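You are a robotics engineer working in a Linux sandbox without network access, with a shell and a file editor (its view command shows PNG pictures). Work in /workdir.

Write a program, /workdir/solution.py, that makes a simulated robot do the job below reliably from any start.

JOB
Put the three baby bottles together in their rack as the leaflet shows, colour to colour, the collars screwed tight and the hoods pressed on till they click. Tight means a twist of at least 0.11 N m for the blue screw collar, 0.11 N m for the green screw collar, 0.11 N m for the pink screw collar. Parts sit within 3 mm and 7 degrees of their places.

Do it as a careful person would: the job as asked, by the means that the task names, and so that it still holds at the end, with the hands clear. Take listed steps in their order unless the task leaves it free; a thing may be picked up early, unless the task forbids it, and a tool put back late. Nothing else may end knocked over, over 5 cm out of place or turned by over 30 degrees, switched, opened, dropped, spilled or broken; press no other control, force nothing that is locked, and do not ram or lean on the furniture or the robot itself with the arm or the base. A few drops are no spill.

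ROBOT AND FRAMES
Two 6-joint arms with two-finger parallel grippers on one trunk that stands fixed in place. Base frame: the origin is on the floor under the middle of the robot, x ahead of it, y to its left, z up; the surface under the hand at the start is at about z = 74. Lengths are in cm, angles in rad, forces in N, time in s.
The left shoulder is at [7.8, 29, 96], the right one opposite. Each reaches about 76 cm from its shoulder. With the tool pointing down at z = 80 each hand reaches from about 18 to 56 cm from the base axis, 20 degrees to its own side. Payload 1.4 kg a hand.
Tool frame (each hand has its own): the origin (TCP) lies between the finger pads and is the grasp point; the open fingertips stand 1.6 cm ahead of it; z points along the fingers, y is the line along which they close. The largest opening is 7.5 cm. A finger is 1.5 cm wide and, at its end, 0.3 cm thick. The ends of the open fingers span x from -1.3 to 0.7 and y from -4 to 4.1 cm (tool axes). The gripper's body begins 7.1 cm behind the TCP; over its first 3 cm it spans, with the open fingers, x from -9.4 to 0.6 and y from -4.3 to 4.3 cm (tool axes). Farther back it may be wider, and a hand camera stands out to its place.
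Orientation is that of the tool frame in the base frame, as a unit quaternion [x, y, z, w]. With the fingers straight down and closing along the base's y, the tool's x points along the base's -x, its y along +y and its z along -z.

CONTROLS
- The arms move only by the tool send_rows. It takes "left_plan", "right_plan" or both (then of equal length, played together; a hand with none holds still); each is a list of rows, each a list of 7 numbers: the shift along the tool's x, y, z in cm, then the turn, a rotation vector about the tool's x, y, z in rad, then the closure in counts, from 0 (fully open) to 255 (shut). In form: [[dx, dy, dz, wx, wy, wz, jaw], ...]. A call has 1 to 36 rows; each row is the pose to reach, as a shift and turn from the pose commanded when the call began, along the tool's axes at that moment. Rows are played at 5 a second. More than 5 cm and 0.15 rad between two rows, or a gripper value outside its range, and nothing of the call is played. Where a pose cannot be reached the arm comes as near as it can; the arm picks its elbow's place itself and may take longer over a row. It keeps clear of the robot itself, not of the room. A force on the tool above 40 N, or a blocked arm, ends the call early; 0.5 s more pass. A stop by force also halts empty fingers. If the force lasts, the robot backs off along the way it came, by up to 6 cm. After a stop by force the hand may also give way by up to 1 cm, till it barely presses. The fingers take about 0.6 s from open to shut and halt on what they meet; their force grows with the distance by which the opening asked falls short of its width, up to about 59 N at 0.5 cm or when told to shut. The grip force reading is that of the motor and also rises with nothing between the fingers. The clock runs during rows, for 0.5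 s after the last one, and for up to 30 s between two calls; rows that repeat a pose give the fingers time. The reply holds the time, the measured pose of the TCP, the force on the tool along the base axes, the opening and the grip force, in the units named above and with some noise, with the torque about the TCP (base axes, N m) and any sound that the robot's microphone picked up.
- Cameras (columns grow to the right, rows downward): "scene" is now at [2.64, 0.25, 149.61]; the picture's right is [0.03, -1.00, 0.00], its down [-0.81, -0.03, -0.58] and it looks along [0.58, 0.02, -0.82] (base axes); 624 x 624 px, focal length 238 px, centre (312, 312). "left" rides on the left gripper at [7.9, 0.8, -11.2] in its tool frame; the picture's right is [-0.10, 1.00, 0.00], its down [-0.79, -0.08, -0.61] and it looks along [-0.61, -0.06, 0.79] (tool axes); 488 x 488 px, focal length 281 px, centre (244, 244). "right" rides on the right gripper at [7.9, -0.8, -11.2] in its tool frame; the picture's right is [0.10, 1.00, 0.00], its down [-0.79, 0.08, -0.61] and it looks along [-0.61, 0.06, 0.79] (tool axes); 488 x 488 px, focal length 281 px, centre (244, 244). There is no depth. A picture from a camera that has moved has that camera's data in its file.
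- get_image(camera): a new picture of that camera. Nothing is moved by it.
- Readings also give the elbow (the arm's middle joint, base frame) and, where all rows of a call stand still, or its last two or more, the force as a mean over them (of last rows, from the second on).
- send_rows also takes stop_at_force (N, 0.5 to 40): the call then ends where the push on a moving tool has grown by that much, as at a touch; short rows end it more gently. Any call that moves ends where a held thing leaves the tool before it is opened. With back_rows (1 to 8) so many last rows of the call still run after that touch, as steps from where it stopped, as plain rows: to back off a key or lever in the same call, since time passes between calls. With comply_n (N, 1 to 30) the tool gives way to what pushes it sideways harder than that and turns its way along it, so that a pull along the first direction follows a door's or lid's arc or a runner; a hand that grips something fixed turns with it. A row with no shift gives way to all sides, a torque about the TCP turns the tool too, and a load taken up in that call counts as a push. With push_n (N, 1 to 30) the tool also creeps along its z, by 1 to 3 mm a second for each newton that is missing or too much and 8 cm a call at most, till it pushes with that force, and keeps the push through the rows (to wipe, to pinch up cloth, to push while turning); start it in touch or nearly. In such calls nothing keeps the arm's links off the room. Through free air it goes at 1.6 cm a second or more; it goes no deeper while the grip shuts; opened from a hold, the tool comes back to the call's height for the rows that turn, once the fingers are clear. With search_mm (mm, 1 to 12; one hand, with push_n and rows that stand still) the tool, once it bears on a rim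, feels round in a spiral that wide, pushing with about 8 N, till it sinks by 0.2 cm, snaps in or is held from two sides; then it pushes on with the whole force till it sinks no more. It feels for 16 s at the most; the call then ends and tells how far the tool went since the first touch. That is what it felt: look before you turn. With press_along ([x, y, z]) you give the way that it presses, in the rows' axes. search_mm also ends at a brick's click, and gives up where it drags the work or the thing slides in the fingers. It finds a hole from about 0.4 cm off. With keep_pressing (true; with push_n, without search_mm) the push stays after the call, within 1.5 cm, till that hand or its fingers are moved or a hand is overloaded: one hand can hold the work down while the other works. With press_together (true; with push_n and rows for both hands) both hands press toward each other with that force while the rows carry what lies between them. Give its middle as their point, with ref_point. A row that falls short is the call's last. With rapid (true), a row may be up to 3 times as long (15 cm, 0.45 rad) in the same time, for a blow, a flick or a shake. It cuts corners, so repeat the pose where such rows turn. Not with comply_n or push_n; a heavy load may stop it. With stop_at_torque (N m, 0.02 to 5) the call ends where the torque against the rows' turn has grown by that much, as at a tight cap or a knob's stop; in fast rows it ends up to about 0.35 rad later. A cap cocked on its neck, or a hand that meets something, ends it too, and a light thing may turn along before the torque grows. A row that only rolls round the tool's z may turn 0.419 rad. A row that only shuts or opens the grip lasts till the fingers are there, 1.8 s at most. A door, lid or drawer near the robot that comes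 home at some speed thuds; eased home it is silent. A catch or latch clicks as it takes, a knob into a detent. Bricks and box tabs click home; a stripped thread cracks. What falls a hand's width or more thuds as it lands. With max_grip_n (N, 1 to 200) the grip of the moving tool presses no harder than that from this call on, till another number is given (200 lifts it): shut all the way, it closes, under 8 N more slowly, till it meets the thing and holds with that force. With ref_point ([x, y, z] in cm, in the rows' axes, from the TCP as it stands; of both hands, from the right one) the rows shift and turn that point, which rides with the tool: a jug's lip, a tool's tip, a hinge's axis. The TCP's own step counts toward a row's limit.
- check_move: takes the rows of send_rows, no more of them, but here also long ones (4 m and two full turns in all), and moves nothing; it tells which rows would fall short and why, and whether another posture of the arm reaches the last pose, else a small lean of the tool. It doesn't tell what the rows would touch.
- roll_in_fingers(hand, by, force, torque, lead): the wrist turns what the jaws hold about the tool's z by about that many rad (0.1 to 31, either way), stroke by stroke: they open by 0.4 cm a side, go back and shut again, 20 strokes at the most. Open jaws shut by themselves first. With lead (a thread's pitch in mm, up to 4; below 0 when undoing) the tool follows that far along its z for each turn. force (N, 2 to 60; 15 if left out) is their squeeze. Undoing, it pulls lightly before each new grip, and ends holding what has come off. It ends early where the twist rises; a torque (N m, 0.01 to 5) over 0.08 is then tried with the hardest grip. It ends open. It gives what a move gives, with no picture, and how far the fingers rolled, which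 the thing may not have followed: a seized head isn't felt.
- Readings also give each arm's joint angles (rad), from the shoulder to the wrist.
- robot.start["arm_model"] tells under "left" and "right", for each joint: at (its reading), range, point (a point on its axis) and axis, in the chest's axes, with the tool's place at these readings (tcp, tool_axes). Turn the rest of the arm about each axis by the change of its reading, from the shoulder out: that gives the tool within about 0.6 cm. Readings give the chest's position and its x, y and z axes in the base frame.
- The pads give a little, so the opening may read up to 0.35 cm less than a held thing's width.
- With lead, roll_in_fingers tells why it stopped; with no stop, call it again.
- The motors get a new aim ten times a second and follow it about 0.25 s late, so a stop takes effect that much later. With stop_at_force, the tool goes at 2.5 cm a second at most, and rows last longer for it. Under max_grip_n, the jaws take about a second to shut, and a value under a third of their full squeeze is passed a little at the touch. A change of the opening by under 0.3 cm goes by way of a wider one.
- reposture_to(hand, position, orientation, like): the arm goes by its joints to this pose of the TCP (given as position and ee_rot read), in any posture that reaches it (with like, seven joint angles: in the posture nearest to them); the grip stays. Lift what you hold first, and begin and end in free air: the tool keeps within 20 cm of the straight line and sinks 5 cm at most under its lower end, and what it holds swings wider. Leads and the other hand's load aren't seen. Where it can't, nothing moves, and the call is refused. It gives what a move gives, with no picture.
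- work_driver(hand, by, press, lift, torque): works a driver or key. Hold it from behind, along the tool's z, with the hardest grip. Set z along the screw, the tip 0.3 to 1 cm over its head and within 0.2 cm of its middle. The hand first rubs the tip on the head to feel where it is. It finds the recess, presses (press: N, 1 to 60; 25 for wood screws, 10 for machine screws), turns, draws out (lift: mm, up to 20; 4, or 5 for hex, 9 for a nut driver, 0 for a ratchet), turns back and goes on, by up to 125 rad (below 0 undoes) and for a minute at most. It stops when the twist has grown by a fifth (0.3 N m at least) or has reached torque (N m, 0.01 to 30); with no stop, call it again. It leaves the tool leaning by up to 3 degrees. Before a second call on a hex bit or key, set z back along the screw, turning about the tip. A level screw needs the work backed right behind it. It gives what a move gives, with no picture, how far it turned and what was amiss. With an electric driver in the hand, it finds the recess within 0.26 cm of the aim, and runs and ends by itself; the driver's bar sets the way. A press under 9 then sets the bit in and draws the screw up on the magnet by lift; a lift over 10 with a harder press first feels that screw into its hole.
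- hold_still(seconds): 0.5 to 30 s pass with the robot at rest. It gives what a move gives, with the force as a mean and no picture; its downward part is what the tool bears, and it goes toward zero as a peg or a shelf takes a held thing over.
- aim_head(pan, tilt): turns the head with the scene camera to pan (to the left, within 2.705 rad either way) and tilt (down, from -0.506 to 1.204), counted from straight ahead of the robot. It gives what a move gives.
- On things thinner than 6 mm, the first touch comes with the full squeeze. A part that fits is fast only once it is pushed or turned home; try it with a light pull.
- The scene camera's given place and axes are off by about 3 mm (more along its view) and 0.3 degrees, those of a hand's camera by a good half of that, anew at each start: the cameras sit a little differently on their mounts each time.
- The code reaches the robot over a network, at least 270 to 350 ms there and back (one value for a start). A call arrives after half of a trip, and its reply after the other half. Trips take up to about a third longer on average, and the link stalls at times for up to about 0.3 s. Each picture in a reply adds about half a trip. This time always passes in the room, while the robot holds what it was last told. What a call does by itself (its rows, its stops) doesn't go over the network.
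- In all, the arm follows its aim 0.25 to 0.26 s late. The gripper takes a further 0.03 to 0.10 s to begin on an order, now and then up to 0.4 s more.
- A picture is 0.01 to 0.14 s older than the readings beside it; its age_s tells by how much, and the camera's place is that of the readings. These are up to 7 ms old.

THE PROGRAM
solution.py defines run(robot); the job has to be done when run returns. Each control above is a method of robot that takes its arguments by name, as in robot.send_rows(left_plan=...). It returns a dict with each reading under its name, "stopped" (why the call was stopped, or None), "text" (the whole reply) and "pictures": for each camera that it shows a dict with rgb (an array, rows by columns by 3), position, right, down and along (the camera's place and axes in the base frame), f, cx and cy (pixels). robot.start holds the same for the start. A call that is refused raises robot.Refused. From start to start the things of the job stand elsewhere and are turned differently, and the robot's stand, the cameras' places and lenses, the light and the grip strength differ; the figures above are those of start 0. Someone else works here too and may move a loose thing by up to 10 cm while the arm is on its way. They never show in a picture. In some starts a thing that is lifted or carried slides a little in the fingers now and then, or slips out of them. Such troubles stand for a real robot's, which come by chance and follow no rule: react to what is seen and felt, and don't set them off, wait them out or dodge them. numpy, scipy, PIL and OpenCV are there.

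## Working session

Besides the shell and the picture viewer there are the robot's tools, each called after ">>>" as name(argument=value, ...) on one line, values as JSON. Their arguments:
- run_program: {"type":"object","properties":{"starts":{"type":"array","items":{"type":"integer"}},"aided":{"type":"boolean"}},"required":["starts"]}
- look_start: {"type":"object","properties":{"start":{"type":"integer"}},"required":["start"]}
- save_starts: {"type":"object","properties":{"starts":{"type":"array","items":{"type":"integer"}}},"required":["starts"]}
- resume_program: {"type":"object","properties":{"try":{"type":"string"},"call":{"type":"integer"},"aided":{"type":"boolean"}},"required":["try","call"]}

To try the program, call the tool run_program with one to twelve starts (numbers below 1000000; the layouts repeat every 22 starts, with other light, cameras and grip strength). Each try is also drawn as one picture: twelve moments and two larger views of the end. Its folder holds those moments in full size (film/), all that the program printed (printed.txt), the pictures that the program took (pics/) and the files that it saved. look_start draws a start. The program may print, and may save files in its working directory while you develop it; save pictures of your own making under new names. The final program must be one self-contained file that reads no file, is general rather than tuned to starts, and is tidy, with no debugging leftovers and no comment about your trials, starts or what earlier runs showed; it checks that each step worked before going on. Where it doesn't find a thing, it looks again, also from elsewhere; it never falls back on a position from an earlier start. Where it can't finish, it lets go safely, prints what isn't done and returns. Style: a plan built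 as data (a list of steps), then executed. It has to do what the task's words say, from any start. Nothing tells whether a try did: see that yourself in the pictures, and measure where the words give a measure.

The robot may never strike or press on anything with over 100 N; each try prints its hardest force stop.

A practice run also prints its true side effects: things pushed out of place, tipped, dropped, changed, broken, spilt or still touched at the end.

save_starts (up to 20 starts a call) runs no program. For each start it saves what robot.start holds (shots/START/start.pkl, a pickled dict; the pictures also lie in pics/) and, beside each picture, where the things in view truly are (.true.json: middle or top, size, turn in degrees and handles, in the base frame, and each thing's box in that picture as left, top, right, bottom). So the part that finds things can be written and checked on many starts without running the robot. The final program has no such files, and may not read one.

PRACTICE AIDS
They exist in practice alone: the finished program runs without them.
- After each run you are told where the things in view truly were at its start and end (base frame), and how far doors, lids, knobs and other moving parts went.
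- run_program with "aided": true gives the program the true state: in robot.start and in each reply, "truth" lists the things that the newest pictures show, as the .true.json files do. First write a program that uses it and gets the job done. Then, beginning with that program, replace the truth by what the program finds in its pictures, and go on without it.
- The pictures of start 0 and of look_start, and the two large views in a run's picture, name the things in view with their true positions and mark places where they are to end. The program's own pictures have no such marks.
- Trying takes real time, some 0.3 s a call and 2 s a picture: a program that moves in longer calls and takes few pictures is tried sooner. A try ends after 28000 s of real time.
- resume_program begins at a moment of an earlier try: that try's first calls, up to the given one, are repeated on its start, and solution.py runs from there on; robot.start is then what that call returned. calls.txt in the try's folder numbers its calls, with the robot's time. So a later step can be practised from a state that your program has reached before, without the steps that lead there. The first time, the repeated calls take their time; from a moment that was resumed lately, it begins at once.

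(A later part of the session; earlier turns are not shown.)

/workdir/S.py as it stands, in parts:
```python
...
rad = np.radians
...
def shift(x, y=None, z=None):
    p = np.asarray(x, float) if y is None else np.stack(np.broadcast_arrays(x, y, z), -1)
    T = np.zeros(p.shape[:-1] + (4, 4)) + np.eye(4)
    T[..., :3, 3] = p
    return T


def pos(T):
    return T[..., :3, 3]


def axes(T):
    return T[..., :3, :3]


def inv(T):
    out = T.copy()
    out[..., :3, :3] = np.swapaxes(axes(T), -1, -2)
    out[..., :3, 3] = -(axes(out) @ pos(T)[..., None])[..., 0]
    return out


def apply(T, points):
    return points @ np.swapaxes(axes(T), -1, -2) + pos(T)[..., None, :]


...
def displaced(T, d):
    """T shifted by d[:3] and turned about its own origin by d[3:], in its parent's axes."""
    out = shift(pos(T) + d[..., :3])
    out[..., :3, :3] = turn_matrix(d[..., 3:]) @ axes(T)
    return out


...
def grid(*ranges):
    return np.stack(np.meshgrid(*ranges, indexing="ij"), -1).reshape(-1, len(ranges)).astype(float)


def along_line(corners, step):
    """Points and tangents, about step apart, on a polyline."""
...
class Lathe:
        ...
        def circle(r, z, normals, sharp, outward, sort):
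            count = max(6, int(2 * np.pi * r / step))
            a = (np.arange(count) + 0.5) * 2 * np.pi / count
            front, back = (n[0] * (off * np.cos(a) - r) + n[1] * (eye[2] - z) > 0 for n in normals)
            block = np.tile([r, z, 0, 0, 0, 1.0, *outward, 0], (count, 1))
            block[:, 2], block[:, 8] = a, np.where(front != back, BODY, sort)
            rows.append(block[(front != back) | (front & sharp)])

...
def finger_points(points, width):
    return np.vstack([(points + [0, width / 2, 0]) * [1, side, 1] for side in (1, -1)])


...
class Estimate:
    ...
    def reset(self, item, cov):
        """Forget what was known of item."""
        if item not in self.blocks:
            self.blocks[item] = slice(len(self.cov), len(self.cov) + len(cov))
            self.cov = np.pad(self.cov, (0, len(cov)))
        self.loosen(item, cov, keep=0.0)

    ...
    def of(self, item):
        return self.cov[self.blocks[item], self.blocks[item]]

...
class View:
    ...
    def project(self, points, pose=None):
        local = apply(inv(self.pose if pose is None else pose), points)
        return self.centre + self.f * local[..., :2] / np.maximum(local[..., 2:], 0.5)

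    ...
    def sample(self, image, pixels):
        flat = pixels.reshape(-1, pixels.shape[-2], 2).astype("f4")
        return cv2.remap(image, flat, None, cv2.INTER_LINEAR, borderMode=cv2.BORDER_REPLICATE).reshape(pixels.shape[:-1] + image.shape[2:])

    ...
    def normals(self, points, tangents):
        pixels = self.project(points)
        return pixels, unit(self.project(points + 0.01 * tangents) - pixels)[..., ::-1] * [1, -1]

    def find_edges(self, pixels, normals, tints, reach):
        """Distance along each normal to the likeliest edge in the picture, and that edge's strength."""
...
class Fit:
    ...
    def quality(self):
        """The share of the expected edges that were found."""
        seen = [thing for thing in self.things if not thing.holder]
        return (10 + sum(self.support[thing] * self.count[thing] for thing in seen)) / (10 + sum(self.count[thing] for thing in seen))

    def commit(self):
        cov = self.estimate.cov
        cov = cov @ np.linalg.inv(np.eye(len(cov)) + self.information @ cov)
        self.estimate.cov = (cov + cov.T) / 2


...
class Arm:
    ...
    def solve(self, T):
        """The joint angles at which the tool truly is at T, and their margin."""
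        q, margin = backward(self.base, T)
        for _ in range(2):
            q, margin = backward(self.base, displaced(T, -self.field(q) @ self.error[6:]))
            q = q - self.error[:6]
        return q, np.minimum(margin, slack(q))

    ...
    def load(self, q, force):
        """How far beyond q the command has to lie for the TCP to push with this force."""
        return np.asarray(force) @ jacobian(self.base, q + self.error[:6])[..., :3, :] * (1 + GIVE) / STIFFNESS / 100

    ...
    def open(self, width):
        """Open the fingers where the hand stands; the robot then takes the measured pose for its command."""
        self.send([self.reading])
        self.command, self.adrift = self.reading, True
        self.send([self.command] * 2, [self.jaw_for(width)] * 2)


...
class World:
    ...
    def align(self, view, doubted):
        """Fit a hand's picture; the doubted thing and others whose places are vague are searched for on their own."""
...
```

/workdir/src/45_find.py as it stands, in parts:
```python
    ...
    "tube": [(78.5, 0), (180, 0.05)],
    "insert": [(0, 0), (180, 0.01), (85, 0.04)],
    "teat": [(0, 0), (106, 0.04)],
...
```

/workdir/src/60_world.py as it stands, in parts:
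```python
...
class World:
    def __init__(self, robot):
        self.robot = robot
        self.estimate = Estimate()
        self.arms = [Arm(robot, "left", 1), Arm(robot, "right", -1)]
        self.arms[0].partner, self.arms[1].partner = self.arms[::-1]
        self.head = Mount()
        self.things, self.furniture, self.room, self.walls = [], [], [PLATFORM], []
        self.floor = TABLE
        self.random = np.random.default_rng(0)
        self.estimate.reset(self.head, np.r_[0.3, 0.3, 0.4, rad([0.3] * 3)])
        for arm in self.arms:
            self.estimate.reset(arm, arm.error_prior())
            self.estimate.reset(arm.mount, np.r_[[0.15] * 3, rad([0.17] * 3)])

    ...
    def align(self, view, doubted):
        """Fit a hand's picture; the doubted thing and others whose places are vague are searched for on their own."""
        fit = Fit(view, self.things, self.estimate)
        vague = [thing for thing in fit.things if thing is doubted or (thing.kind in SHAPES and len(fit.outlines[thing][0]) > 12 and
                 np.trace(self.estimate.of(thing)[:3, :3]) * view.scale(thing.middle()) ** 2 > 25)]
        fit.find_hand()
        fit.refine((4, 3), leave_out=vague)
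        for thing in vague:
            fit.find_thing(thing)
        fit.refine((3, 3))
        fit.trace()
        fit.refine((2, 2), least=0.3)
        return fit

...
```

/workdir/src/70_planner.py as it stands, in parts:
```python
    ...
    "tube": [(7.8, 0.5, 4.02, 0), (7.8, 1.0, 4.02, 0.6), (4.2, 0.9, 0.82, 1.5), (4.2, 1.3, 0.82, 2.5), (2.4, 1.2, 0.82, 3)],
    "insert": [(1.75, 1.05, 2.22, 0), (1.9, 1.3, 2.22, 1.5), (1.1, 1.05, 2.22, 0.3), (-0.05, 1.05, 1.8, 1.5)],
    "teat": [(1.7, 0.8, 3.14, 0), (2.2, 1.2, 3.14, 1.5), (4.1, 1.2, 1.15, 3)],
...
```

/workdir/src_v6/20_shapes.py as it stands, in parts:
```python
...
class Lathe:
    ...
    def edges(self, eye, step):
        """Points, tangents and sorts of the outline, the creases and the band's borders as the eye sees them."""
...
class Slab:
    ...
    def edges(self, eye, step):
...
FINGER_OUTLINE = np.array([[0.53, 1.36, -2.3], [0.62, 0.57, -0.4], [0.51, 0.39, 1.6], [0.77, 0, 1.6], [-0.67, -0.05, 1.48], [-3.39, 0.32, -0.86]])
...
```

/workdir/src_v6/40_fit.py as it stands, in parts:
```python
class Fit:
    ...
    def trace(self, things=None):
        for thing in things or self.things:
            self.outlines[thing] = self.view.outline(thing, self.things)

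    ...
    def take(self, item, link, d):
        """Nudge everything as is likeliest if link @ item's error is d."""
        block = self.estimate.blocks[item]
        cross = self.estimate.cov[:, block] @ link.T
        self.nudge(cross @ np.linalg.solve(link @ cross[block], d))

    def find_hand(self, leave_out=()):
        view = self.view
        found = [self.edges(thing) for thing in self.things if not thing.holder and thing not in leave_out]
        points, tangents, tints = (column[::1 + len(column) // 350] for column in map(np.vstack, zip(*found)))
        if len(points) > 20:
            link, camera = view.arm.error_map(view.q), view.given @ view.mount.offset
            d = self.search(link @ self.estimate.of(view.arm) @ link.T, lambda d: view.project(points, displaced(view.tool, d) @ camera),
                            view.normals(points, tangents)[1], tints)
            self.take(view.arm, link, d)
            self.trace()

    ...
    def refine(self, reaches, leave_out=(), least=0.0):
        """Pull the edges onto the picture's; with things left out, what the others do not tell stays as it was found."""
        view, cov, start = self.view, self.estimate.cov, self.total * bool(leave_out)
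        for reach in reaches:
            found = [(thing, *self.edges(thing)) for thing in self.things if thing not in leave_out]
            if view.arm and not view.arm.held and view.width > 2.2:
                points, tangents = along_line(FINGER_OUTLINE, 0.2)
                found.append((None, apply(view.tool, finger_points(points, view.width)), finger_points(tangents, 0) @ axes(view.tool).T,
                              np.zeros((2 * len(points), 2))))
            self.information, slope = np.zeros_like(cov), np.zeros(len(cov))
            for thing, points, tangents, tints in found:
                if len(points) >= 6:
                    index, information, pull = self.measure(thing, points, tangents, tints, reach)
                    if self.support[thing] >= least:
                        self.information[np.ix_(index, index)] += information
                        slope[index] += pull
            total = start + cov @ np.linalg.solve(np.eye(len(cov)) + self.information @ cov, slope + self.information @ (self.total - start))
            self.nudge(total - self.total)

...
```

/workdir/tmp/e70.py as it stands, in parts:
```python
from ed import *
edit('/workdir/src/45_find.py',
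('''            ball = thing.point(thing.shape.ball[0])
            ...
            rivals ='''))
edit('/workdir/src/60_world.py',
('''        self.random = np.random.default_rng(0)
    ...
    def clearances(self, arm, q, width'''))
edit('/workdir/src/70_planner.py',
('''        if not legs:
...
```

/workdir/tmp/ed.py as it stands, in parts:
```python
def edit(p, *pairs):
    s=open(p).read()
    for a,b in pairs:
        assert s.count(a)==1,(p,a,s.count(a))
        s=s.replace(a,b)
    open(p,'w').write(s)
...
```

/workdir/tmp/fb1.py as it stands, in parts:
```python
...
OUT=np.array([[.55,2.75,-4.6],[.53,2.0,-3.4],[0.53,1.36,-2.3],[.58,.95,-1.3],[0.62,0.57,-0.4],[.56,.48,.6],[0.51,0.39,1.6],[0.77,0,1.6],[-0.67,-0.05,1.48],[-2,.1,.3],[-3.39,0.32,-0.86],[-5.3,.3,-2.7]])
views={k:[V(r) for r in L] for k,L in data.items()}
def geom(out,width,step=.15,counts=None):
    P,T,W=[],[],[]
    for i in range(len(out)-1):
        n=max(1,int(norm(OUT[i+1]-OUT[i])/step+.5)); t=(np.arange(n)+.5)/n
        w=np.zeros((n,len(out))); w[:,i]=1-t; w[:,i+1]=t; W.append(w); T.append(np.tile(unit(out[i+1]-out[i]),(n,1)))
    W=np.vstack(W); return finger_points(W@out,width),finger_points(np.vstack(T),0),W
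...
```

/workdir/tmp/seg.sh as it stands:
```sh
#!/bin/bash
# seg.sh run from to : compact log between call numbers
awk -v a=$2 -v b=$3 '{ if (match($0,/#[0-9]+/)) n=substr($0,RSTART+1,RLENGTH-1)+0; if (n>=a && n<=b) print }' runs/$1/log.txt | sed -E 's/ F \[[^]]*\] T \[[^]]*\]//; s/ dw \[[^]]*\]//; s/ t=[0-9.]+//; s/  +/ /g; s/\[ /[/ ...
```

```bash
cd /workdir/tmp && sed -i 's/^views=.*/views={k:[V(r) for r in L] for k,L in data.items() if any(r["width"]>7.3 for r in L)}/' fb1.py && time python3 fb1.py | head -50
```

```text
('042_start40', 'left') [ 0.2  -0.35  0.6 ] -0.82 [ 0.2 -0.3  0.5] -0.80
('042_start40', 'right') [ 0.15 -0.1   0.2 ] -0.80 [ 0.1  -0.05  0.1 ] -0.81
('042_start44', 'left') [-0.25 -0.05  0.2 ] -0.81 [-0.25 -0.05  0.2 ] -0.77
('042_start44', 'right') [ 0.05 -0.35 -0.  ] -0.83 [ 0.05 -0.35 -0.  ] -0.76
('042_start46', 'left') [-0.   -0.25  0.1 ] -0.80 [-0.  -0.3  0.2] -0.78
('042_start46', 'right') [-0.05 -0.2   0.3 ] -0.74 [-0.05 -0.2   0.3 ] -0.61
('042_start49', 'left') [ 0.05 -0.45  0.1 ] -0.80 [ 0.05 -0.45  0.1 ] -0.77
('042_start49', 'right') [-0.   -0.25 -0.3 ] -0.74 [-0.  -0.3 -0.2] -0.74
('042_start51', 'left') [ 0.2  -0.15  0.3 ] -0.79 [ 0.2  -0.15  0.3 ] -0.74
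('042_start51', 'right') [ 0.15 -0.1   0.4 ] -0.78 [ 0.15 -0.1   0.5 ] -0.73
('042_start52', 'left') [0.1  0.15 0.7 ] -0.80 [0.1  0.15 0.7 ] -0.80
('042_start52', 'right') [-0.1 -0.2  0.2] -0.78 [-0.1 -0.2  0.2] -0.80
('042_start59', 'left') [-0.1 -0.3  0.2] -0.84 [-0.1  -0.25  0.1 ] -0.79
('042_start59', 'right') [-0.05 -0.15 -0.  ] -0.82 [-0.05 -0.2   0.1 ] -0.81
('042_start61', 'left') [-0.   -0.35  0.1 ] -0.82 [-0.  -0.3  0.1] -0.78
('042_start61', 'right') [-0.05  0.1  -0.2 ] -0.78 [-0.05  0.1  -0.1 ] -0.76
('042_start64', 'left') [ 0.1  -0.35  0.7 ] -0.76 [ 0.1  -0.35  0.7 ] -0.77
('042_start64', 'right') [ 0.15  0.   -0.2 ] -0.73 [ 0.15  0.   -0.2 ] -0.69
('042_start77', 'left') [ 0.15 -0.35  0.1 ] -0.82 [ 0.15 -0.35  0.1 ] -0.82
('042_start77', 'right') [-0.2  -0.25  0.1 ] -0.81 [-0.2  -0.25  0.1 ] -0.81
('042_start85', 'left') [-0.05 -0.45  0.3 ] -0.79 [-0.05 -0.45  0.3 ] -0.79
('042_start85', 'right') [ 0.1  -0.15  0.1 ] -0.79 [ 0.1  -0.15  0.1 ] -0.79
('043_start45', 'left') [-0.1 -0.3  0.2] -0.78 [-0.1  -0.25  0.2 ] -0.79
('043_start45', 'right') [ 0.05 -0.15 -0.1 ] -0.77 [ 0.05 -0.15 -0.1 ] -0.76
('043_start47', 'left') [-0.05  0.05  0.1 ] -0.78 [-0.05  0.    0.2 ] -0.77
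('043_start47', 'right') [ 0.05 -0.45 -0.  ] -0.78 [ 0.05 -0.45 -0.  ] -0.76
('043_start48', 'left') [-0.05 -0.3  -0.2 ] -0.82 [-0.05 -0.3  -0.2 ] -0.82
('043_start48', 'right') [-0.    0.05  0.6 ] -0.81 [-0.    0.05  0.6 ] -0.80
('043_start53', 'left') [ 0.25 -0.25  0.1 ] -0.81 [ 0.3 -0.2 -0. ] -0.75
('043_start53', 'right') [-0.   -0.15 -0.2 ] -0.76 [-0.   -0.15 -0.2 ] -0.80
('043_start54', 'left') [ 0.05 -0.15  0.4 ] -0.81 [ 0.05 -0.15  0.4 ] -0.80
('043_start54', 'right') [-0.1 -0.3 -0. ] -0.80 [-0.1 -0.3 -0. ] -0.78
('043_start56', 'left') [ 0.2 -0.2 -0.1] -0.81 [ 0.2 -0.2 -0.1] -0.80
('043_start56', 'right') [ 0.25 -0.1   0.1 ] -0.78 [ 0.25 -0.1   0.1 ] -0.81
('043_start57', 'left') [-0.15 -0.2  -0.1 ] -0.80 [-0.1 -0.2 -0. ] -0.74
('043_start57', 'right') [-0.1 -0.3 -0.1] -0.76 [-0.1 -0.3 -0.1] -0.71
('043_start60', 'left') [ 0.05 -0.35  0.5 ] -0.82 [ 0.05 -0.35  0.5 ] -0.81
('043_start60', 'right') [-0.15 -0.25  0.2 ] -0.82 [-0.15 -0.25  0.2 ] -0.81
('043_start62', 'left') [ 0.1  -0.45  0.4 ] -0.82 [ 0.1  -0.45  0.4 ] -0.82
('043_start62', 'right') [ 0.05 -0.3   0.3 ] -0.82 [ 0.05 -0.25  0.2 ] -0.85
('043_start65', 'left') [-0.1  -0.05  0.5 ] -0.81 [-0.05 -0.05  0.5 ] -0.78
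('043_start65', 'right') [-0.1   0.05  0.1 ] -0.79 [-0.05  0.05 -0.  ] -0.75
('043_start72', 'left') [-0.05 -0.2   0.2 ] -0.85 [-0.05 -0.2   0.2 ] -0.82
('043_start72', 'right') [-0.15 -0.1  -0.  ] -0.77 [-0.15 -0.1  -0.  ] -0.78
('043_start73', 'left') [ 0.1  -0.25  0.1 ] -0.80 [ 0.1  -0.25  0.1 ] -0.80
('043_start73', 'right') [ 0.15 -0.15 -0.  ] -0.80 [ 0.15 -0.15 -0.  ] -0.75
real	0m8.079s
user	0m6.723s
sys	0m1.555s
```

```bash
cd /workdir/tmp && cat > fb2.py <<'EOF'
from fb1 import *
D=pickle.load(open('fbD.pkl','rb')); keys=list(D); out=OUT.copy(); nv=len(out)
prior=np.array([.15,.15,.3,.003,.003,.003]); N=3*nv+6*len(keys)
for it,reach in enumerate((3,3,2,2,2,2,1.5,1.5)):
    A=np.zeros((N,N)); b=np.zeros(N); res=[]
    pw=np.tile([1/.15**2,1/.15**2,1/.3**2],nv); A[range(3*nv),range(3*nv)]+=pw; b[:3*nv]+=-pw*(out-OUT).ravel()
    for j,k in enumerate(keys):
        s=np.arange(3*nv+6*j,3*nv+6*j+6); A[s,s]+=1/prior**2; b[s]+=-D[k]/prior**2
        for v in views[k]:
            P,T,W=geom(out,v.width); v.pose=v.given@displaced(np.eye(4),D[k]); px,n=v.normals(P,T)
            miss,st=v.find_edges(px,n,np.zeros((len(P),2)),reach)
            Jm=np.stack([((v.project(P,v.given@displaced(np.eye(4),D[k]+1e-4*e))-px)*n).sum(1)/1e-4 for e in np.eye(6)],1)
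            G=np.stack([((v.project(P+1e-4*e)-px)*n).sum(1)/1e-4 for e in np.eye(3)],1); G[len(P)//2:,1]*=-1
            Jo=(np.vstack([W,W])[:,:,None]*G[:,None]).reshape(len(P),-1)
            w=(st>.04)/(1+(miss/(.35*reach))**2)**2*60/len(miss)/.3**2
            J=np.c_[Jo,Jm]; idx=np.r_[np.arange(3*nv),s]; A[np.ix_(idx,idx)]+=(J.T*w)@J; b[idx]+=(J.T*w)@miss
            res.append((v.width>7.3,(abs(miss)<.6)&(st>.04)))
    x=np.linalg.solve(A,b); out=out+x[:3*nv].reshape(-1,3)
    for j,k in enumerate(keys): D[k]=D[k]+x[3*nv+6*j:3*nv+6*j+6]
    M=np.array(list(D.values())); print(it,'support wide',np.mean([r for w_,r in res if w_]).round(3),'narrow',np.mean([r for w_,r in res if not w_]).round(3),'mean',M.mean(0)[:3],'sd',M.std(0)[:3])
print(out); print('sd',np.sqrt(np.diag(np.linalg.inv(A))[:3*nv]).reshape(-1,3).T)
seg=np.r_[geom(out,7)[2].argmax(1)]; R=np.mean([r for w_,r in res if w_],0).reshape(2,-1); print('by vertex',np.array([[R[s][seg==i].mean() for i in range(nv)] for s in (0,1)]))
for k in keys:
    if k[0].endswith(('65','48')): print(k,D[k][:3])
pickle.dump((D,out),open('fbE.pkl','wb'))
ims=[]
for k in keys[:2]:
    v=views[k][0]; v.pose=v.given@displaced(np.eye(4),D[k]); im=cv2.resize((255*(v.rgb[...,::-1]/255.)**.55).astype('u1'),None,fx=3,fy=3,interpolation=cv2.INTER_CUBIC)
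    for x,y in (v.project(geom(out,v.width)[0])+.5)*3: im[int(y),int(np.clip(x,0,1463))]=(0,0,255)
    for x,y in (v.project(finger_points(out,v.width))+.5)*3: cv2.circle(im,(int(x),int(y)),3,(0,255,0))
    ims.append(im[560:1140,60:1440])
cv2.imwrite('m.png',np.vstack(ims))
EOF
time python3 fb2.py | head -50
```

```text
0 support wide 0.344 narrow 0.341 mean [ 0.01 -0.01  0.07] sd [0.11 0.14 0.23]
1 support wide 0.75 narrow 0.74 mean [ 0.01 -0.01  0.08] sd [0.11 0.13 0.23]
2 support wide 0.885 narrow 0.864 mean [ 0.01 -0.01  0.08] sd [0.11 0.13 0.23]
3 support wide 0.892 narrow 0.87 mean [ 0.01 -0.01  0.08] sd [0.11 0.13 0.23]
4 support wide 0.895 narrow 0.872 mean [ 0.01 -0.01  0.07] sd [0.11 0.13 0.23]
5 support wide 0.894 narrow 0.873 mean [ 0.01 -0.01  0.07] sd [0.11 0.13 0.23]
6 support wide 0.895 narrow 0.874 mean [ 0.01 -0.    0.06] sd [0.11 0.13 0.23]
7 support wide 0.896 narrow 0.874 mean [ 0.01 -0.    0.06] sd [0.11 0.13 0.23]
[[ 0.4   2.71 -4.63]
 [ 0.58  1.87 -3.92]
 [ 0.58  1.27 -2.49]
 [ 0.57  0.8  -1.36]
 [ 0.55  0.74 -1.13]
 [ 0.55  0.3   1.32]
 [ 0.57  0.23  1.5 ]
 [ 0.47  0.01  1.55]
 [-0.54  0.01  1.52]
 [-1.81  0.01  0.14]
 [-3.25  0.1  -1.46]
 [-5.09  0.23 -3.48]]
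sd [[0.05 0.03 0.03 0.03 0.03 0.03 0.03 0.03 0.03 0.03 0.13 0.13]
 [0.13 0.01 0.09 0.04 0.   0.01 0.01 0.   0.   0.   0.01 0.01]
 [0.14 0.04 0.22 0.1  0.04 0.05 0.04 0.04 0.03 0.04 0.15 0.15]]
by vertex [[0.06 0.64 0.99 1.   1.   0.99 0.99 0.98 0.99 0.99 0.99 0.79]
 [0.1  0.64 0.99 1.   0.99 0.98 0.98 0.99 0.99 0.99 0.97 0.75]]
('043_start48', 'left') [-0.01 -0.11 -0.27]
('043_start48', 'right') [0.03 0.22 0.48]
('043_start65', 'left') [-0.09  0.12  0.46]
('043_start65', 'right') [-0.06  0.23 -0.05]
real	0m5.571s
user	0m4.926s
sys	0m0.907s
```

View /workdir/tmp/m.png

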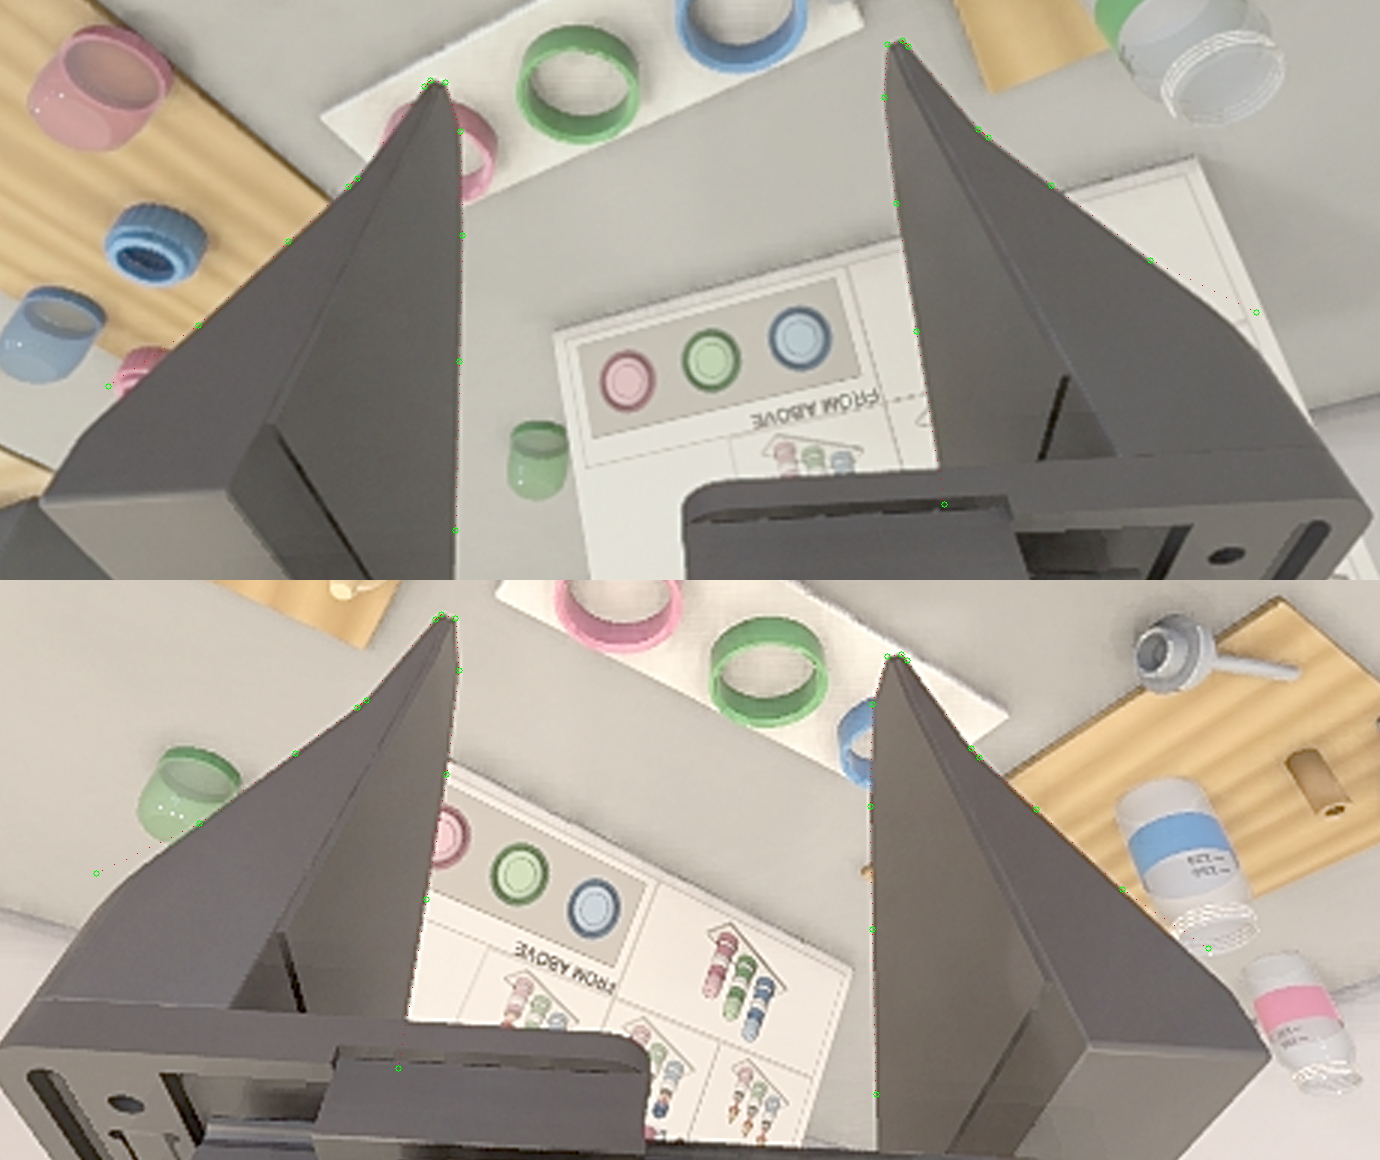

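```bash
cd /workdir/tmp && cp -r ../src ../src_v7 && sed -i 's/^OUT=.*/OUT=np.array([[0.58,1.8,-3.75],[0.56,0.76,-1.25],[0.55,0.26,1.52],[0.47,0.01,1.55],[-0.54,0.01,1.52],[-1.81,0.01,0.14],[-4.2,0.16,-2.5]])/' fb1.py && sed -i "s/^D=pickle.load(open('fbD.pkl','rb'));/D=pickle.load(open('fbE.pkl','rb'))[0];/; s/^pickle.dump((D,out).*//; s/prior=np.array(\[.15,.15,.3,/prior=np.array([.12,.12,.2,/" fb2.py && python3 fb2.py | tail -19; cd ..; sed -n 185,204p src/20_shapes.py; grep -n "0\.7\|0\.8" src/50_arm.py src/70_planner.py | head -20
```

```text
5 support wide 0.989 narrow 0.97 mean [0.01 0.   0.01] sd [0.11 0.13 0.23]
6 support wide 0.989 narrow 0.97 mean [0.01 0.   0.01] sd [0.11 0.13 0.23]
7 support wide 0.988 narrow 0.97 mean [0.01 0.   0.01] sd [0.11 0.13 0.23]
[[ 0.62  1.78 -3.78]
 [ 0.59  0.75 -1.24]
 [ 0.57  0.26  1.51]
 [ 0.5   0.01  1.5 ]
 [-0.52  0.    1.48]
 [-1.79  0.01  0.09]
 [-4.18  0.17 -2.57]]
sd [[0.02 0.02 0.02 0.02 0.02 0.03 0.13]
 [0.09 0.   0.   0.   0.   0.   0.01]
 [0.23 0.03 0.03 0.03 0.03 0.03 0.15]]
by vertex [[0.99 0.99 0.99 0.99 0.99 0.99 0.99]
 [0.98 0.99 0.98 1.   0.99 0.98 0.97]]
('043_start48', 'left') [-0.01 -0.1  -0.32]
('043_start48', 'right') [0.03 0.22 0.42]
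('043_start65', 'left') [-0.09  0.12  0.41]
('043_start65', 'right') [-0.05  0.23 -0.1 ]
    def distance(self, points):
        return np.min([piece.shape.distance(apply(inv(self.pose() @ piece.offset), points)) for piece in self.pieces], 0)


# The gripper in its tool frame: the outline of a finger (y counts from its pad) and spheres (x, y, z, radius).
FINGER_OUTLINE = np.array([[0.53, 1.36, -2.3], [0.62, 0.57, -0.4], [0.51, 0.39, 1.6], [0.77, 0, 1.6], [-0.67, -0.05, 1.48], [-3.39, 0.32, -0.86]])
FINGER_HULL = np.vstack([FINGER_OUTLINE, [[0.7, 3.3, -5.6], [0.7, 0, -5.6], [-5.3, 0, -3.5], [-9.5, 0, -5.4], [-9.5, 3.0, -5.6]]])
FINGER_POINTS = np.vstack([[[0.7, 0, 1.6], [0.7, 0.38, 1.6], [0, 0.2, 1.6], [-0.8, 0, 1.6], [-0.8, 0.38, 1.6]]] + [along_line(line, step)[0] for line, step in (
    ([[0.7, 0, 1.6], [0.7, 0, -5.5]], 1.0), ([[0.7, 0.38, 1.6], [0.7, 0.6, -0.4], [0.7, 1.4, -2.3], [0.7, 3.0, -5.5]], 0.9),
    ([[-0.8, 0, 1.6], [-5.5, 0, -3.5], [-9.5, 0, -5.4]], 1.2), ([[-0.8, 0.38, 1.6], [-3.0, 0.7, -0.8], [-5.5, 1.7, -3.5], [-9.0, 2.8, -5.4]], 1.2),
    ([[-0.4, 0.5, 0.6], [-2.0, 1.6, -2.5], [-4.0, 3.0, -5.5]], 1.4))])
HAND_SPHERES = np.vstack([
    np.c_[grid(np.linspace(-9, 0, 5), np.linspace(-3.6, 3.6, 5), [-6.4]), np.full(25, 1.1)],
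    np.c_[grid([-8, -4.4, -0.8], [-2.8, 2.8], [-7.8]), np.full(6, 2.0)],
    [[-4.4, 0, z, 3.6] for z in (-10.5, -13.5, -16.5, -19)],
    [[x, 0, -12.2, 1.4] for x in (0, 2, 4, 6)]])


def finger_points(points, width):
    return np.vstack([(points + [0, width / 2, 0]) * [1, side, 1] for side in (1, -1)])
src/50_arm.py:5:ERROR_SPREAD = np.r_[rad([0.7, 4, 5, 5, 1.0, 3.5]), [0.2] * 15, [0.15] * 3, [rad(0.5)] * 3]
src/50_arm.py:30:        self.spheres = np.vstack([HAND_SPHERES, [8.4, 0.8 * side, -11.9, 1.75]])
src/50_arm.py:31:        self.extremes = np.vstack([grid([0.7, -0.8], [-0.38, 0.38], [1.6], [0]), grid([-9], [-3.6, 3.6], [-6.4], [1.1]), self.spheres[-1]])
src/50_arm.py:94:        spots = [(0, 0.6, 4.5), (0, 0.8, 4.5), (0, 1, 6.5), (1, 0.2, 6.5), (1, 0.4, 5.5), (1, 0.6, 5), (1, 0.8, 4.5), (1, 1, 5), (2, 0.6, 4.5), (2, 1, 4)]
src/50_arm.py:127:        friction = np.array([5.9, max(14, 0.66 * reach[2]), 16.5, 12.5 + 0.7 * abs(reach[3] - reach[2]), 11.5 + 6 * abs(q[4]), 13.8])
src/50_arm.py:218:        self.send(self.q + np.outer([0.25, 0.5, 0.75, 1], load[0]))
src/70_planner.py:7:    "bottle": [(6.4, 0.3, 5.1, 0), (9.3, 0.7, 4.2, 0.6), (2.5, 0.3, 5.08, 1.5)],
src/70_planner.py:8:    "tube": [(7.8, 0.5, 4.02, 0), (7.8, 1.0, 4.02, 0.6), (4.2, 0.9, 0.82, 1.5), (4.2, 1.3, 0.82, 2.5), (2.4, 1.2, 0.82, 3)],
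src/70_planner.py:10:    "teat": [(1.7, 0.8, 3.14, 0), (2.2, 1.2, 3.14, 1.5), (4.1, 1.2, 1.15, 3)],
src/70_planner.py:11:    "collar": [(1.45, 0.7, 5.06, 0), (0.8, 0.7, 5.06, 0.5), (2.0, 1.3, 5.06, 2), (2.6, 1.6, 4.28, 4)],
src/70_planner.py:16:PAD = np.array([p for p in grid(np.linspace(-5.5, 0.7, 63), [0], np.linspace(-3.5, 1.6, 35)) if p[0] > 0.92 * p[2] - 2.28])
src/70_planner.py:105:        hold, spin = np.nonzero(useful[:, None] & (tools[..., 2, 2] < 0.25) & (abs(tools[..., 2, 1]) < 0.8))
src/70_planner.py:177:        stands = thing.pose()[2, 2] > 0.8 and thing.kind != "tube" and not thing.holder
```

```bash
cd /workdir && cat tmp/ed.py && cat > tmp/e40.py <<'EOF'
from ed import *
edit('/workdir/src/20_shapes.py',
("FINGER_OUTLINE = np.array([[0.53, 1.36, -2.3], [0.62, 0.57, -0.4], [0.51, 0.39, 1.6], [0.77, 0, 1.6], [-0.67, -0.05, 1.48], [-3.39, 0.32, -0.86]])",
 "FINGER_OUTLINE = np.array([[0.62, 1.78, -3.78], [0.59, 0.75, -1.24], [0.57, 0.26, 1.51], [0.5, 0.01, 1.5], [-0.52, 0, 1.48], [-1.79, 0.01, 0.09],\n                           [-4.18, 0.17, -2.57]])"),
("""FINGER_POINTS = np.vstack([[[0.7, 0, 1.6], [0.7, 0.38, 1.6], [0, 0.2, 1.6], [-0.8, 0, 1.6], [-0.8, 0.38, 1.6]]] + [along_line(line, step)[0] for line, step in (
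    ([[0.7, 0, 1.6], [0.7, 0, -5.5]], 1.0), ([[0.7, 0.38, 1.6], [0.7, 0.6, -0.4], [0.7, 1.4, -2.3], [0.7, 3.0, -5.5]], 0.9),
    ([[-0.8, 0, 1.6], [-5.5, 0, -3.5], [-9.5, 0, -5.4]], 1.2), ([[-0.8, 0.38, 1.6], [-3.0, 0.7, -0.8], [-5.5, 1.7, -3.5], [-9.0, 2.8, -5.4]], 1.2),
""","""FINGER_END = grid([0.6, -0.65], [0, 0.35], [1.58])
FINGER_POINTS = np.vstack([FINGER_END, FINGER_END.mean(0)] + [along_line(line, step)[0] for line, step in (
    ([[0.6, 0, 1.6], [0.7, 0, -5.5]], 1.0), ([[0.6, 0.35, 1.6], [0.65, 0.6, -0.4], [0.7, 1.3, -2.3], [0.7, 3.0, -5.5]], 0.9),
    ([[-0.65, 0, 1.6], [-5.4, 0, -3.5], [-9.5, 0, -5.4]], 1.2), ([[-0.65, 0.35, 1.6], [-2.9, 0.7, -0.8], [-5.4, 1.7, -3.5], [-9.0, 2.8, -5.4]], 1.2),
"""))
edit('/workdir/src/50_arm.py',
("np.vstack([grid([0.7, -0.8], [-0.38, 0.38], [1.6], [0]), grid","np.vstack([grid([0.6, -0.65], [-0.35, 0.35], [1.58], [0]), grid"))
edit('/workdir/src/70_planner.py',
("grid(np.linspace(-5.5, 0.7, 63), [0], np.linspace(-3.5, 1.6, 35)) if p[0] > 0.92 * p[2] - 2.28])","grid(np.linspace(-5.4, 0.6, 61), [0], np.linspace(-3.5, 1.6, 35)) if p[0] > 0.92 * p[2] - 2.08])"),
('"insert": [(1.75, 1.05, 2.22, 0), (1.9, 1.3, 2.22, 1.5),','"insert": [(1.62, 1.05, 2.22, 0), (1.8, 1.2, 2.22, 2),'))
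edit('/workdir/src/60_world.py',
("np.r_[[0.15] * 3, rad([0.17] * 3)]","np.r_[0.14, 0.14, 0.28, rad([0.17] * 3)]"),
("        fit.find_hand()\n","""        if np.trace(self.estimate.of(view.mount)) > 0.05:
            fit.find_mount()
        fit.find_hand()
"""))
edit('/workdir/src/40_fit.py',
("""    def find_hand(self, leave_out=()):
        view = self.view
        found = [self.edges(thing) for thing in self.things if not thing.holder and thing not in leave_out]
""","""    def fingers(self):
        view, (points, tangents) = self.view, along_line(FINGER_OUTLINE, 0.25)
        return apply(view.tool, finger_points(points, view.width)), finger_points(tangents, 0) @ axes(view.tool).T, np.zeros((2 * len(points), 2))

    def find_mount(self):
        \"\"\"Shift a hand's camera to where the outlines of its fingers have the dark on their inner side.\"\"\"
        view, (points, tangents, _) = self.view, self.fingers()
        inward = 1.5 * view.normals(points, tangents)[1] * np.repeat([[1], [-1]], len(points) // 2, 0)
        moves, brightness = grid(*[np.linspace(-0.5, 0.5, 21)] * 2, np.linspace(-1, 1, 21)), view.tones[..., 0].copy()
        pixels = view.project(points, view.pose @ shift(moves))
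        contrast = np.tanh((view.sample(brightness, pixels - inward) - view.sample(brightness, pixels + inward)) / 0.4).mean(1)
        self.take(view.mount, np.eye(3, 6), moves[contrast.argmax()])

    def find_hand(self):
        view = self.view
        found = [self.edges(thing) for thing in self.things if not thing.holder]
"""),
("""                points, tangents = along_line(FINGER_OUTLINE, 0.2)
                found.append((None, apply(view.tool, finger_points(points, view.width)), finger_points(tangents, 0) @ axes(view.tool).T,
                              np.zeros((2 * len(points), 2))))
""","""                found.append((None, *self.fingers()))
"""))
EOF
cd tmp && python3 e40.py && cd .. && grep -n "find_hand(" src/*.py tmp/*.py *.py | grep -v "^S\|^solution" | head; python3 build.py; cat tmp/rs2.py | head -40
```

```text
def edit(p, *pairs):
    s=open(p).read()
    for a,b in pairs:
        assert s.count(a)==1,(p,a,s.count(a))
        s=s.replace(a,b)
    open(p,'w').write(s)
def between(p,a,b,new):
    s=open(p).read(); i=s.index(a); j=s.index(b,i) if b else len(s); open(p,'w').write(s[:i]+new+s[j:])
src/40_fit.py:64:    def find_hand(self):
src/60_world.py:78:        fit.find_hand()
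tmp/e40.py:20:("        fit.find_hand()\n","""        if np.trace(self.estimate.of(view.mount)) > 0.05:
tmp/e40.py:22:        fit.find_hand()
tmp/e40.py:25:("""    def find_hand(self, leave_out=()):
tmp/e40.py:41:    def find_hand(self):
from dev import *
run,last=sys.argv[1:3]
files=[f for f in sorted(glob.glob(f'/workdir/runs/{run}/snap/*.pkl')) if int(f[-8:-4])<=int(last)]
views=[]
for f in files:
    w,v,truth=load(f)
    if v.arm:
        fit=w.align(v,None); fit.commit()
    views.append(v)
F=Finder(views,w.furniture,w.things,w.spots(.6))
ba=F.best_at
def best_at(k,c,cs):
    r=ba(k,c,cs)
    if k=='bottle': print('   try',c,cs[0][:2],'%.2f'%r[0],r[1].middle(),r[1].local[2,2].round(2),F.band_fits(r[1]))
    return r
F.best_at=best_at
for (k,c),n in PARTS.items():
    print(k,c,[t.middle().round(1).tolist() for t in F.find(k,c,n,0.42)])
    if k=='teat': break
```

```bash
cd /workdir/tmp && sed -i "s/^for k in keys:$/pickle.dump(D,open('fbF.pkl','wb'))\nfor k in keys:/" fb2.py && python3 fb2.py >/dev/null; cat > fb3.py <<'EOF'
from dev import *
import time
D=pickle.load(open('fbF.pkl','rb')); E=[]; Q=[]
for (run,name),d in D.items():
    for f in sorted(glob.glob(f'/workdir/runs/{run}/snap/*.pkl')):
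        w,v,t=load(f)
        if v.arm and v.arm.name==name: break
    w.estimate.reset(v.mount,np.r_[0.14,0.14,0.28,rad([.17]*3)]); t0=time.time()
    fit=w.align(v,None); fit.commit(); E.append(pos(v.mount.offset)-d[:3]); Q.append((fit.support[None],fit.quality(),np.trace(w.estimate.of(v.mount)),time.time()-t0))
E=np.array(E); print('err mean',E.mean(0),'max',abs(E).max(0)); Q=np.array(Q); print(Q.min(0).round(4),Q.mean(0).round(4),Q.max(0).round(4))
EOF
python3 fb3.py
```

```text
err mean [ 0. -0.  0.] max [0.05 0.08 0.07]
[0.98 0.66 0.01 0.21] [1.   0.81 0.01 0.24] [1.   0.88 0.01 0.28]
```

```bash
cd /workdir && bash tmp/seg.sh 043_start73 283 306 170 | grep -v " [lr] [0-9]*r at" | head -40; bash tmp/seg.sh 043_start73 326 345 170 | head -40; cat tmp/st.py
```

```text
 #283 LOOK q=0.95 n=114 l dp [-0.01 -0.05 0.01] insert:[0.26 -0.03 0.19]/2d s0.82n66 ERR [0.97 -0.25 -0.24] t178/180
 plan insert cost inf legs 0 sites 2
 plan insert cost 9.4 legs 2 sites 114
SET_DOWN insert [63.57 44.25 78.76] t178 left lean 154 w1.76 d1.5 final False fall 0.05 rest [39.78 18.9 75.82] t85
 #285 LOOK q=0.86 n=632 l dp [0.12 -0.1 0.28] insert:[0.01 -0. -0.01]/0d s0.86n63 ERR [0.83 -0.36 0.06] t97/99
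PICK insert [40.63 18.9 75.9] t85 left lean 84 w2.22 d0 final True fall 0.00 rest [52.12 -11.86 84.9] t0
 second guess FLIP insert 0.68 -> kept
 #292 LOOK q=0.75 n=486 l dp [-0.04 0.05 0.03] insert:[-0.35 0.01 -0.]/0d s0.68n68 ERR [0.78 -0.3 -0.] t85/73
 seek insert r2 -> 0.61 [40.35 18.89 75.65] t0
PICK insert [40.35 18.89 75.65] t0 right lean 36 w2.22 d0 final True fall 0.15 rest [52.13 -11.86 84.9] t0
 second guess FLIP insert 0.59 -> kept
 #295 LOOK q=0.82 n=268 r dp [-0.04 0.12 -0.42] insert:[-0.04 -0.24 -0.]/0d s0.59n61 ERR [0.81 -0.55 -0.25] t0/73
 seek insert r2 -> 0.54 [40.46 19.13 75.89] t85
PICK insert [40.46 19.13 75.89] t85 left lean 84 w2.22 d0 final True fall 0.00 rest [52.13 -11.86 84.9] t0
 second guess FLIP insert 0.54 -> kept
 #298 LOOK q=0.83 n=502 l dp [0.02 0.09 0.11] insert:[0.12 -0.21 0.]/0d s0.54n69 ERR [1.08 -0.28 -0.01] t85/73
 seek insert r2 -> 0.51 [40.7 18.94 75.65] t0
PICK insert [40.7 18.94 75.65] t0 right lean 36 w2.22 d0 final True fall 0.15 rest [52.13 -11.86 84.9] t0
 second guess FLIP insert 0.65 -> kept
 #301 LOOK q=0.83 n=289 r dp [-0.01 -0.04 -0.01] insert:[-0.39 -0.34 -0.]/0d s0.65n65 ERR [0.81 -0.6 -0.25] t0/73
 seek insert r2 -> 0.56 [40.59 19.15 75.89] t85
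PICK insert [40.59 19.15 75.89] t85 left lean 84 w2.22 d0 final True fall 0.00 rest [52.13 -11.86 84.9] t0
 second guess FLIP insert 0.44 -> kept
 #304 LOOK q=0.80 n=505 l dp [0.02 -0. 0.03] insert:[-0.03 -0.22 0.]/2d s0.44n66 ERR [1.08 -0.28 -0.01] t85/73
 seek insert r2 -> 0.50 [40.71 18.91 75.65] t0
PICK insert [40.71 18.91 75.65] t0 right lean 36 w2.22 d0 final True fall 0.15 rest [52.12 -11.86 84.9] t0
 second guess FLIP insert 0.60 -> kept
 #326 r 6r at [39.71 17.92 84.6] miss [0.03 0.07 -0.11] dq [0 3 -1 -4 -1 -1] w 4.16
STEP seat insert pink #326 cpu=87
 #327 r 18r at [27.46 -32.75 115.47] miss [-0.31 -0.15 0.36] dq [-11 -20 3 -4 -6 -12] w 4.16
 #328 l 11r at [38.76 22.67 83.73] miss [-0.01 0.24 -0.29] dq [4 11 -4 3 -8 -3] w 7.46
 #329 LOOK q=0.74 n=664 l dp [0.14 0. -0.12] insert:[0.08 -0.16 0.]/0d s0.52n58 ERR [1.25 -0.18 -0.01] t85/73
 #330 l 8r at [37.11 19.92 83.94] miss [0. -0.07 -0.08] dq [4 5 -4 3 12 -1] w 7.46
 #331 LOOK q=0.78 n=653 l dp [-0.09 0.09 -0.13] insert:[0. -0. 0.]/0d s0.51n49 ERR [1.25 -0.19 -0.01] t85/73
 #332 l 8r at [37.5 17.07 84.09] miss [0.01 -0.06 0.08] dq [0 -4 2 -3 4 1] w 7.46
 #333 LOOK q=0.82 n=585 l dp [-0.08 -0.11 -0.11] insert:[0. -0. 0.]/0d s0.62n45 ERR [1.26 -0.19 -0.01] t85/73
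INSPECTED insert [40.64 18.93 75.89] t85 ERR [1.14 -0.27 -0.01] t85/73
PICK insert [40.64 18.93 75.89] t85 right lean -30 w2.22 d0 final True fall 0.15 rest [52.13 -11.85 84.9] t0
 #334 l 11r at [27.66 31.67 116.1] miss [-0.15 0. 0.48] dq [-7 -14 -4 -6 -12 -6] w 7.46
 #335 r 20r at [36.82 19. 79.15] miss [-0.49 -0.09 -0.44] dq [6 -4 20 -7 -6 -2] w 4.16
 #336 LOOK q=0.88 n=546 r dp [0.03 0.1 -0.33] insert:[-0.02 -0.07 -0.]/1d s0.91n34 ERR [1.12 -0.34 -0.01] t85/73
 #337 r 4r at [38.17 19.02 77.5] miss [-0.15 0.03 -0.14] dq [2 -3 12 -12 -3 -6] w 4.16
 #338 LOOK q=0.86 n=507 r dp [0. -0.03 0.06] insert:[0. -0.01 -0.]/0d s0.90n29 ERR [1.13 -0.34 -0.01] t85/73
 #339 r 5r at [38.88 19.25 76.74] miss [0. 0.28 0.17] dq [1 4 -16 7 -3 3] w 4.16
 #340 r 2r at [38.85 19.25 76.67] miss [-0.02 0.28 0.08] dq [3 0 0 -12 2 -1] w 4.16
 #341 r 2r at [38.78 19.12 76.61] miss [-0.03 0.15 -0.02] dq [-1 -1 1 -5 -9 -2] w 4.16
 #342 closed 0.0 0.1
 #345 r 4r at [37.45 19.21 79.99] miss [0.15 0.14 0.39] dq [-3 -16 20 -23 -6 -5] w 3.39
TROUBLE seat insert pink the insert was missed by the fingers
attempt:2145 < seat:1811 < pick:1903 < forget:1723
STEP free_hands #345 cpu=89
from dev import *
# st.py kind run:call ... : scores of each stance in one close picture
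kind=sys.argv[1]; ims=[]
for a in sys.argv[2:]:
    run,n=a.split(':'); w,v,T=load(f'/workdir/runs/{run}/snap/{int(n):04d}.pkl')
    t=min([t for t in w.things if t.kind==kind and not t.seated],key=lambda t:norm(t.middle()-pos(v.tool)))
    fit=w.align(v,t); F=Finder([v],w.furniture,[o for o in w.things if o is not t],w.spots(3))
    row=[]; out=[]
    for tilt,odds in STANCES[kind]:
        best=None
        for att in stance_poses(kind)[0]:
            if abs(np.degrees(angle_between(att[:3,2],UP))-tilt)<1:
                th=Thing(kind,rested(t.shape,shift(t.point(t.shape.ball[0]))@att,w.furniture),t.colour)
                poses=shift(grid(*[np.arange(-2,3)*.2*t.shape.ball[1]]*2,[0]))@th.local; s=F.scores(th,poses,[v],.35); th.local=poses[s.argmax()]
                if best is None or s.max()>best[0]: best=s.max(),th
        s=F.polish(best[1],[v]); th=best[1]; out.append(f't{tilt}: coarse {best[0]:.2f} fine {s:.2f}')
        c=v.project(t.middle()[None])[0]; h=max(2.2,t.shape.reach*1.4)*v.scale(t.middle()); k=130/h
        im=cv2.warpAffine(v.rgb[...,::-1].copy(),np.array([[k,0,130-k*c[0]],[0,k,130-k*c[1]]]),(260,260),flags=cv2.INTER_CUBIC)
        P=v.outline(th,F.known)[0]
        for q in (v.project(apply(th.local,P))-c)*k+130: cv2.circle(im,tuple(q.astype(int)),1,(0,0,255))
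        row.append(im)
    print(a,*out,sep=' | '); ims.append(np.hstack(row))
cv2.imwrite('m.png',np.vstack(ims))
```

```bash
cd /workdir && cat > tmp/e41.py <<'EOF'
from ed import *
edit('/workdir/src/45_find.py',('"insert": [(0, 0), (180, 0.01), (85, 0.04)],','"insert": [(0, 0), (180, 0.01), (74, 0.02), (90, 0.05)],'))
EOF
cd tmp && python3 e41.py && cd .. && python3 build.py && cd tmp && python3 st.py insert 043_start73:292 043_start73:295 043_start73:331 043_start73:336
```

```text
043_start73:292 | t0: coarse 0.51 fine 0.61 | t180: coarse 0.44 fine 0.45 | t74: coarse 0.46 fine 0.51 | t90: coarse 0.42 fine 0.49
043_start73:295 | t0: coarse 0.42 fine 0.37 | t180: coarse 0.36 fine 0.38 | t74: coarse 0.47 fine 0.52 | t90: coarse 0.47 fine 0.52
043_start73:331 | t0: coarse 0.43 fine 0.47 | t180: coarse 0.38 fine 0.38 | t74: coarse 0.45 fine 0.55 | t90: coarse 0.45 fine 0.54
043_start73:336 | t0: coarse 0.44 fine 0.46 | t180: coarse 0.38 fine 0.42 | t74: coarse 0.54 fine 0.62 | t90: coarse 0.56 fine 0.65
```

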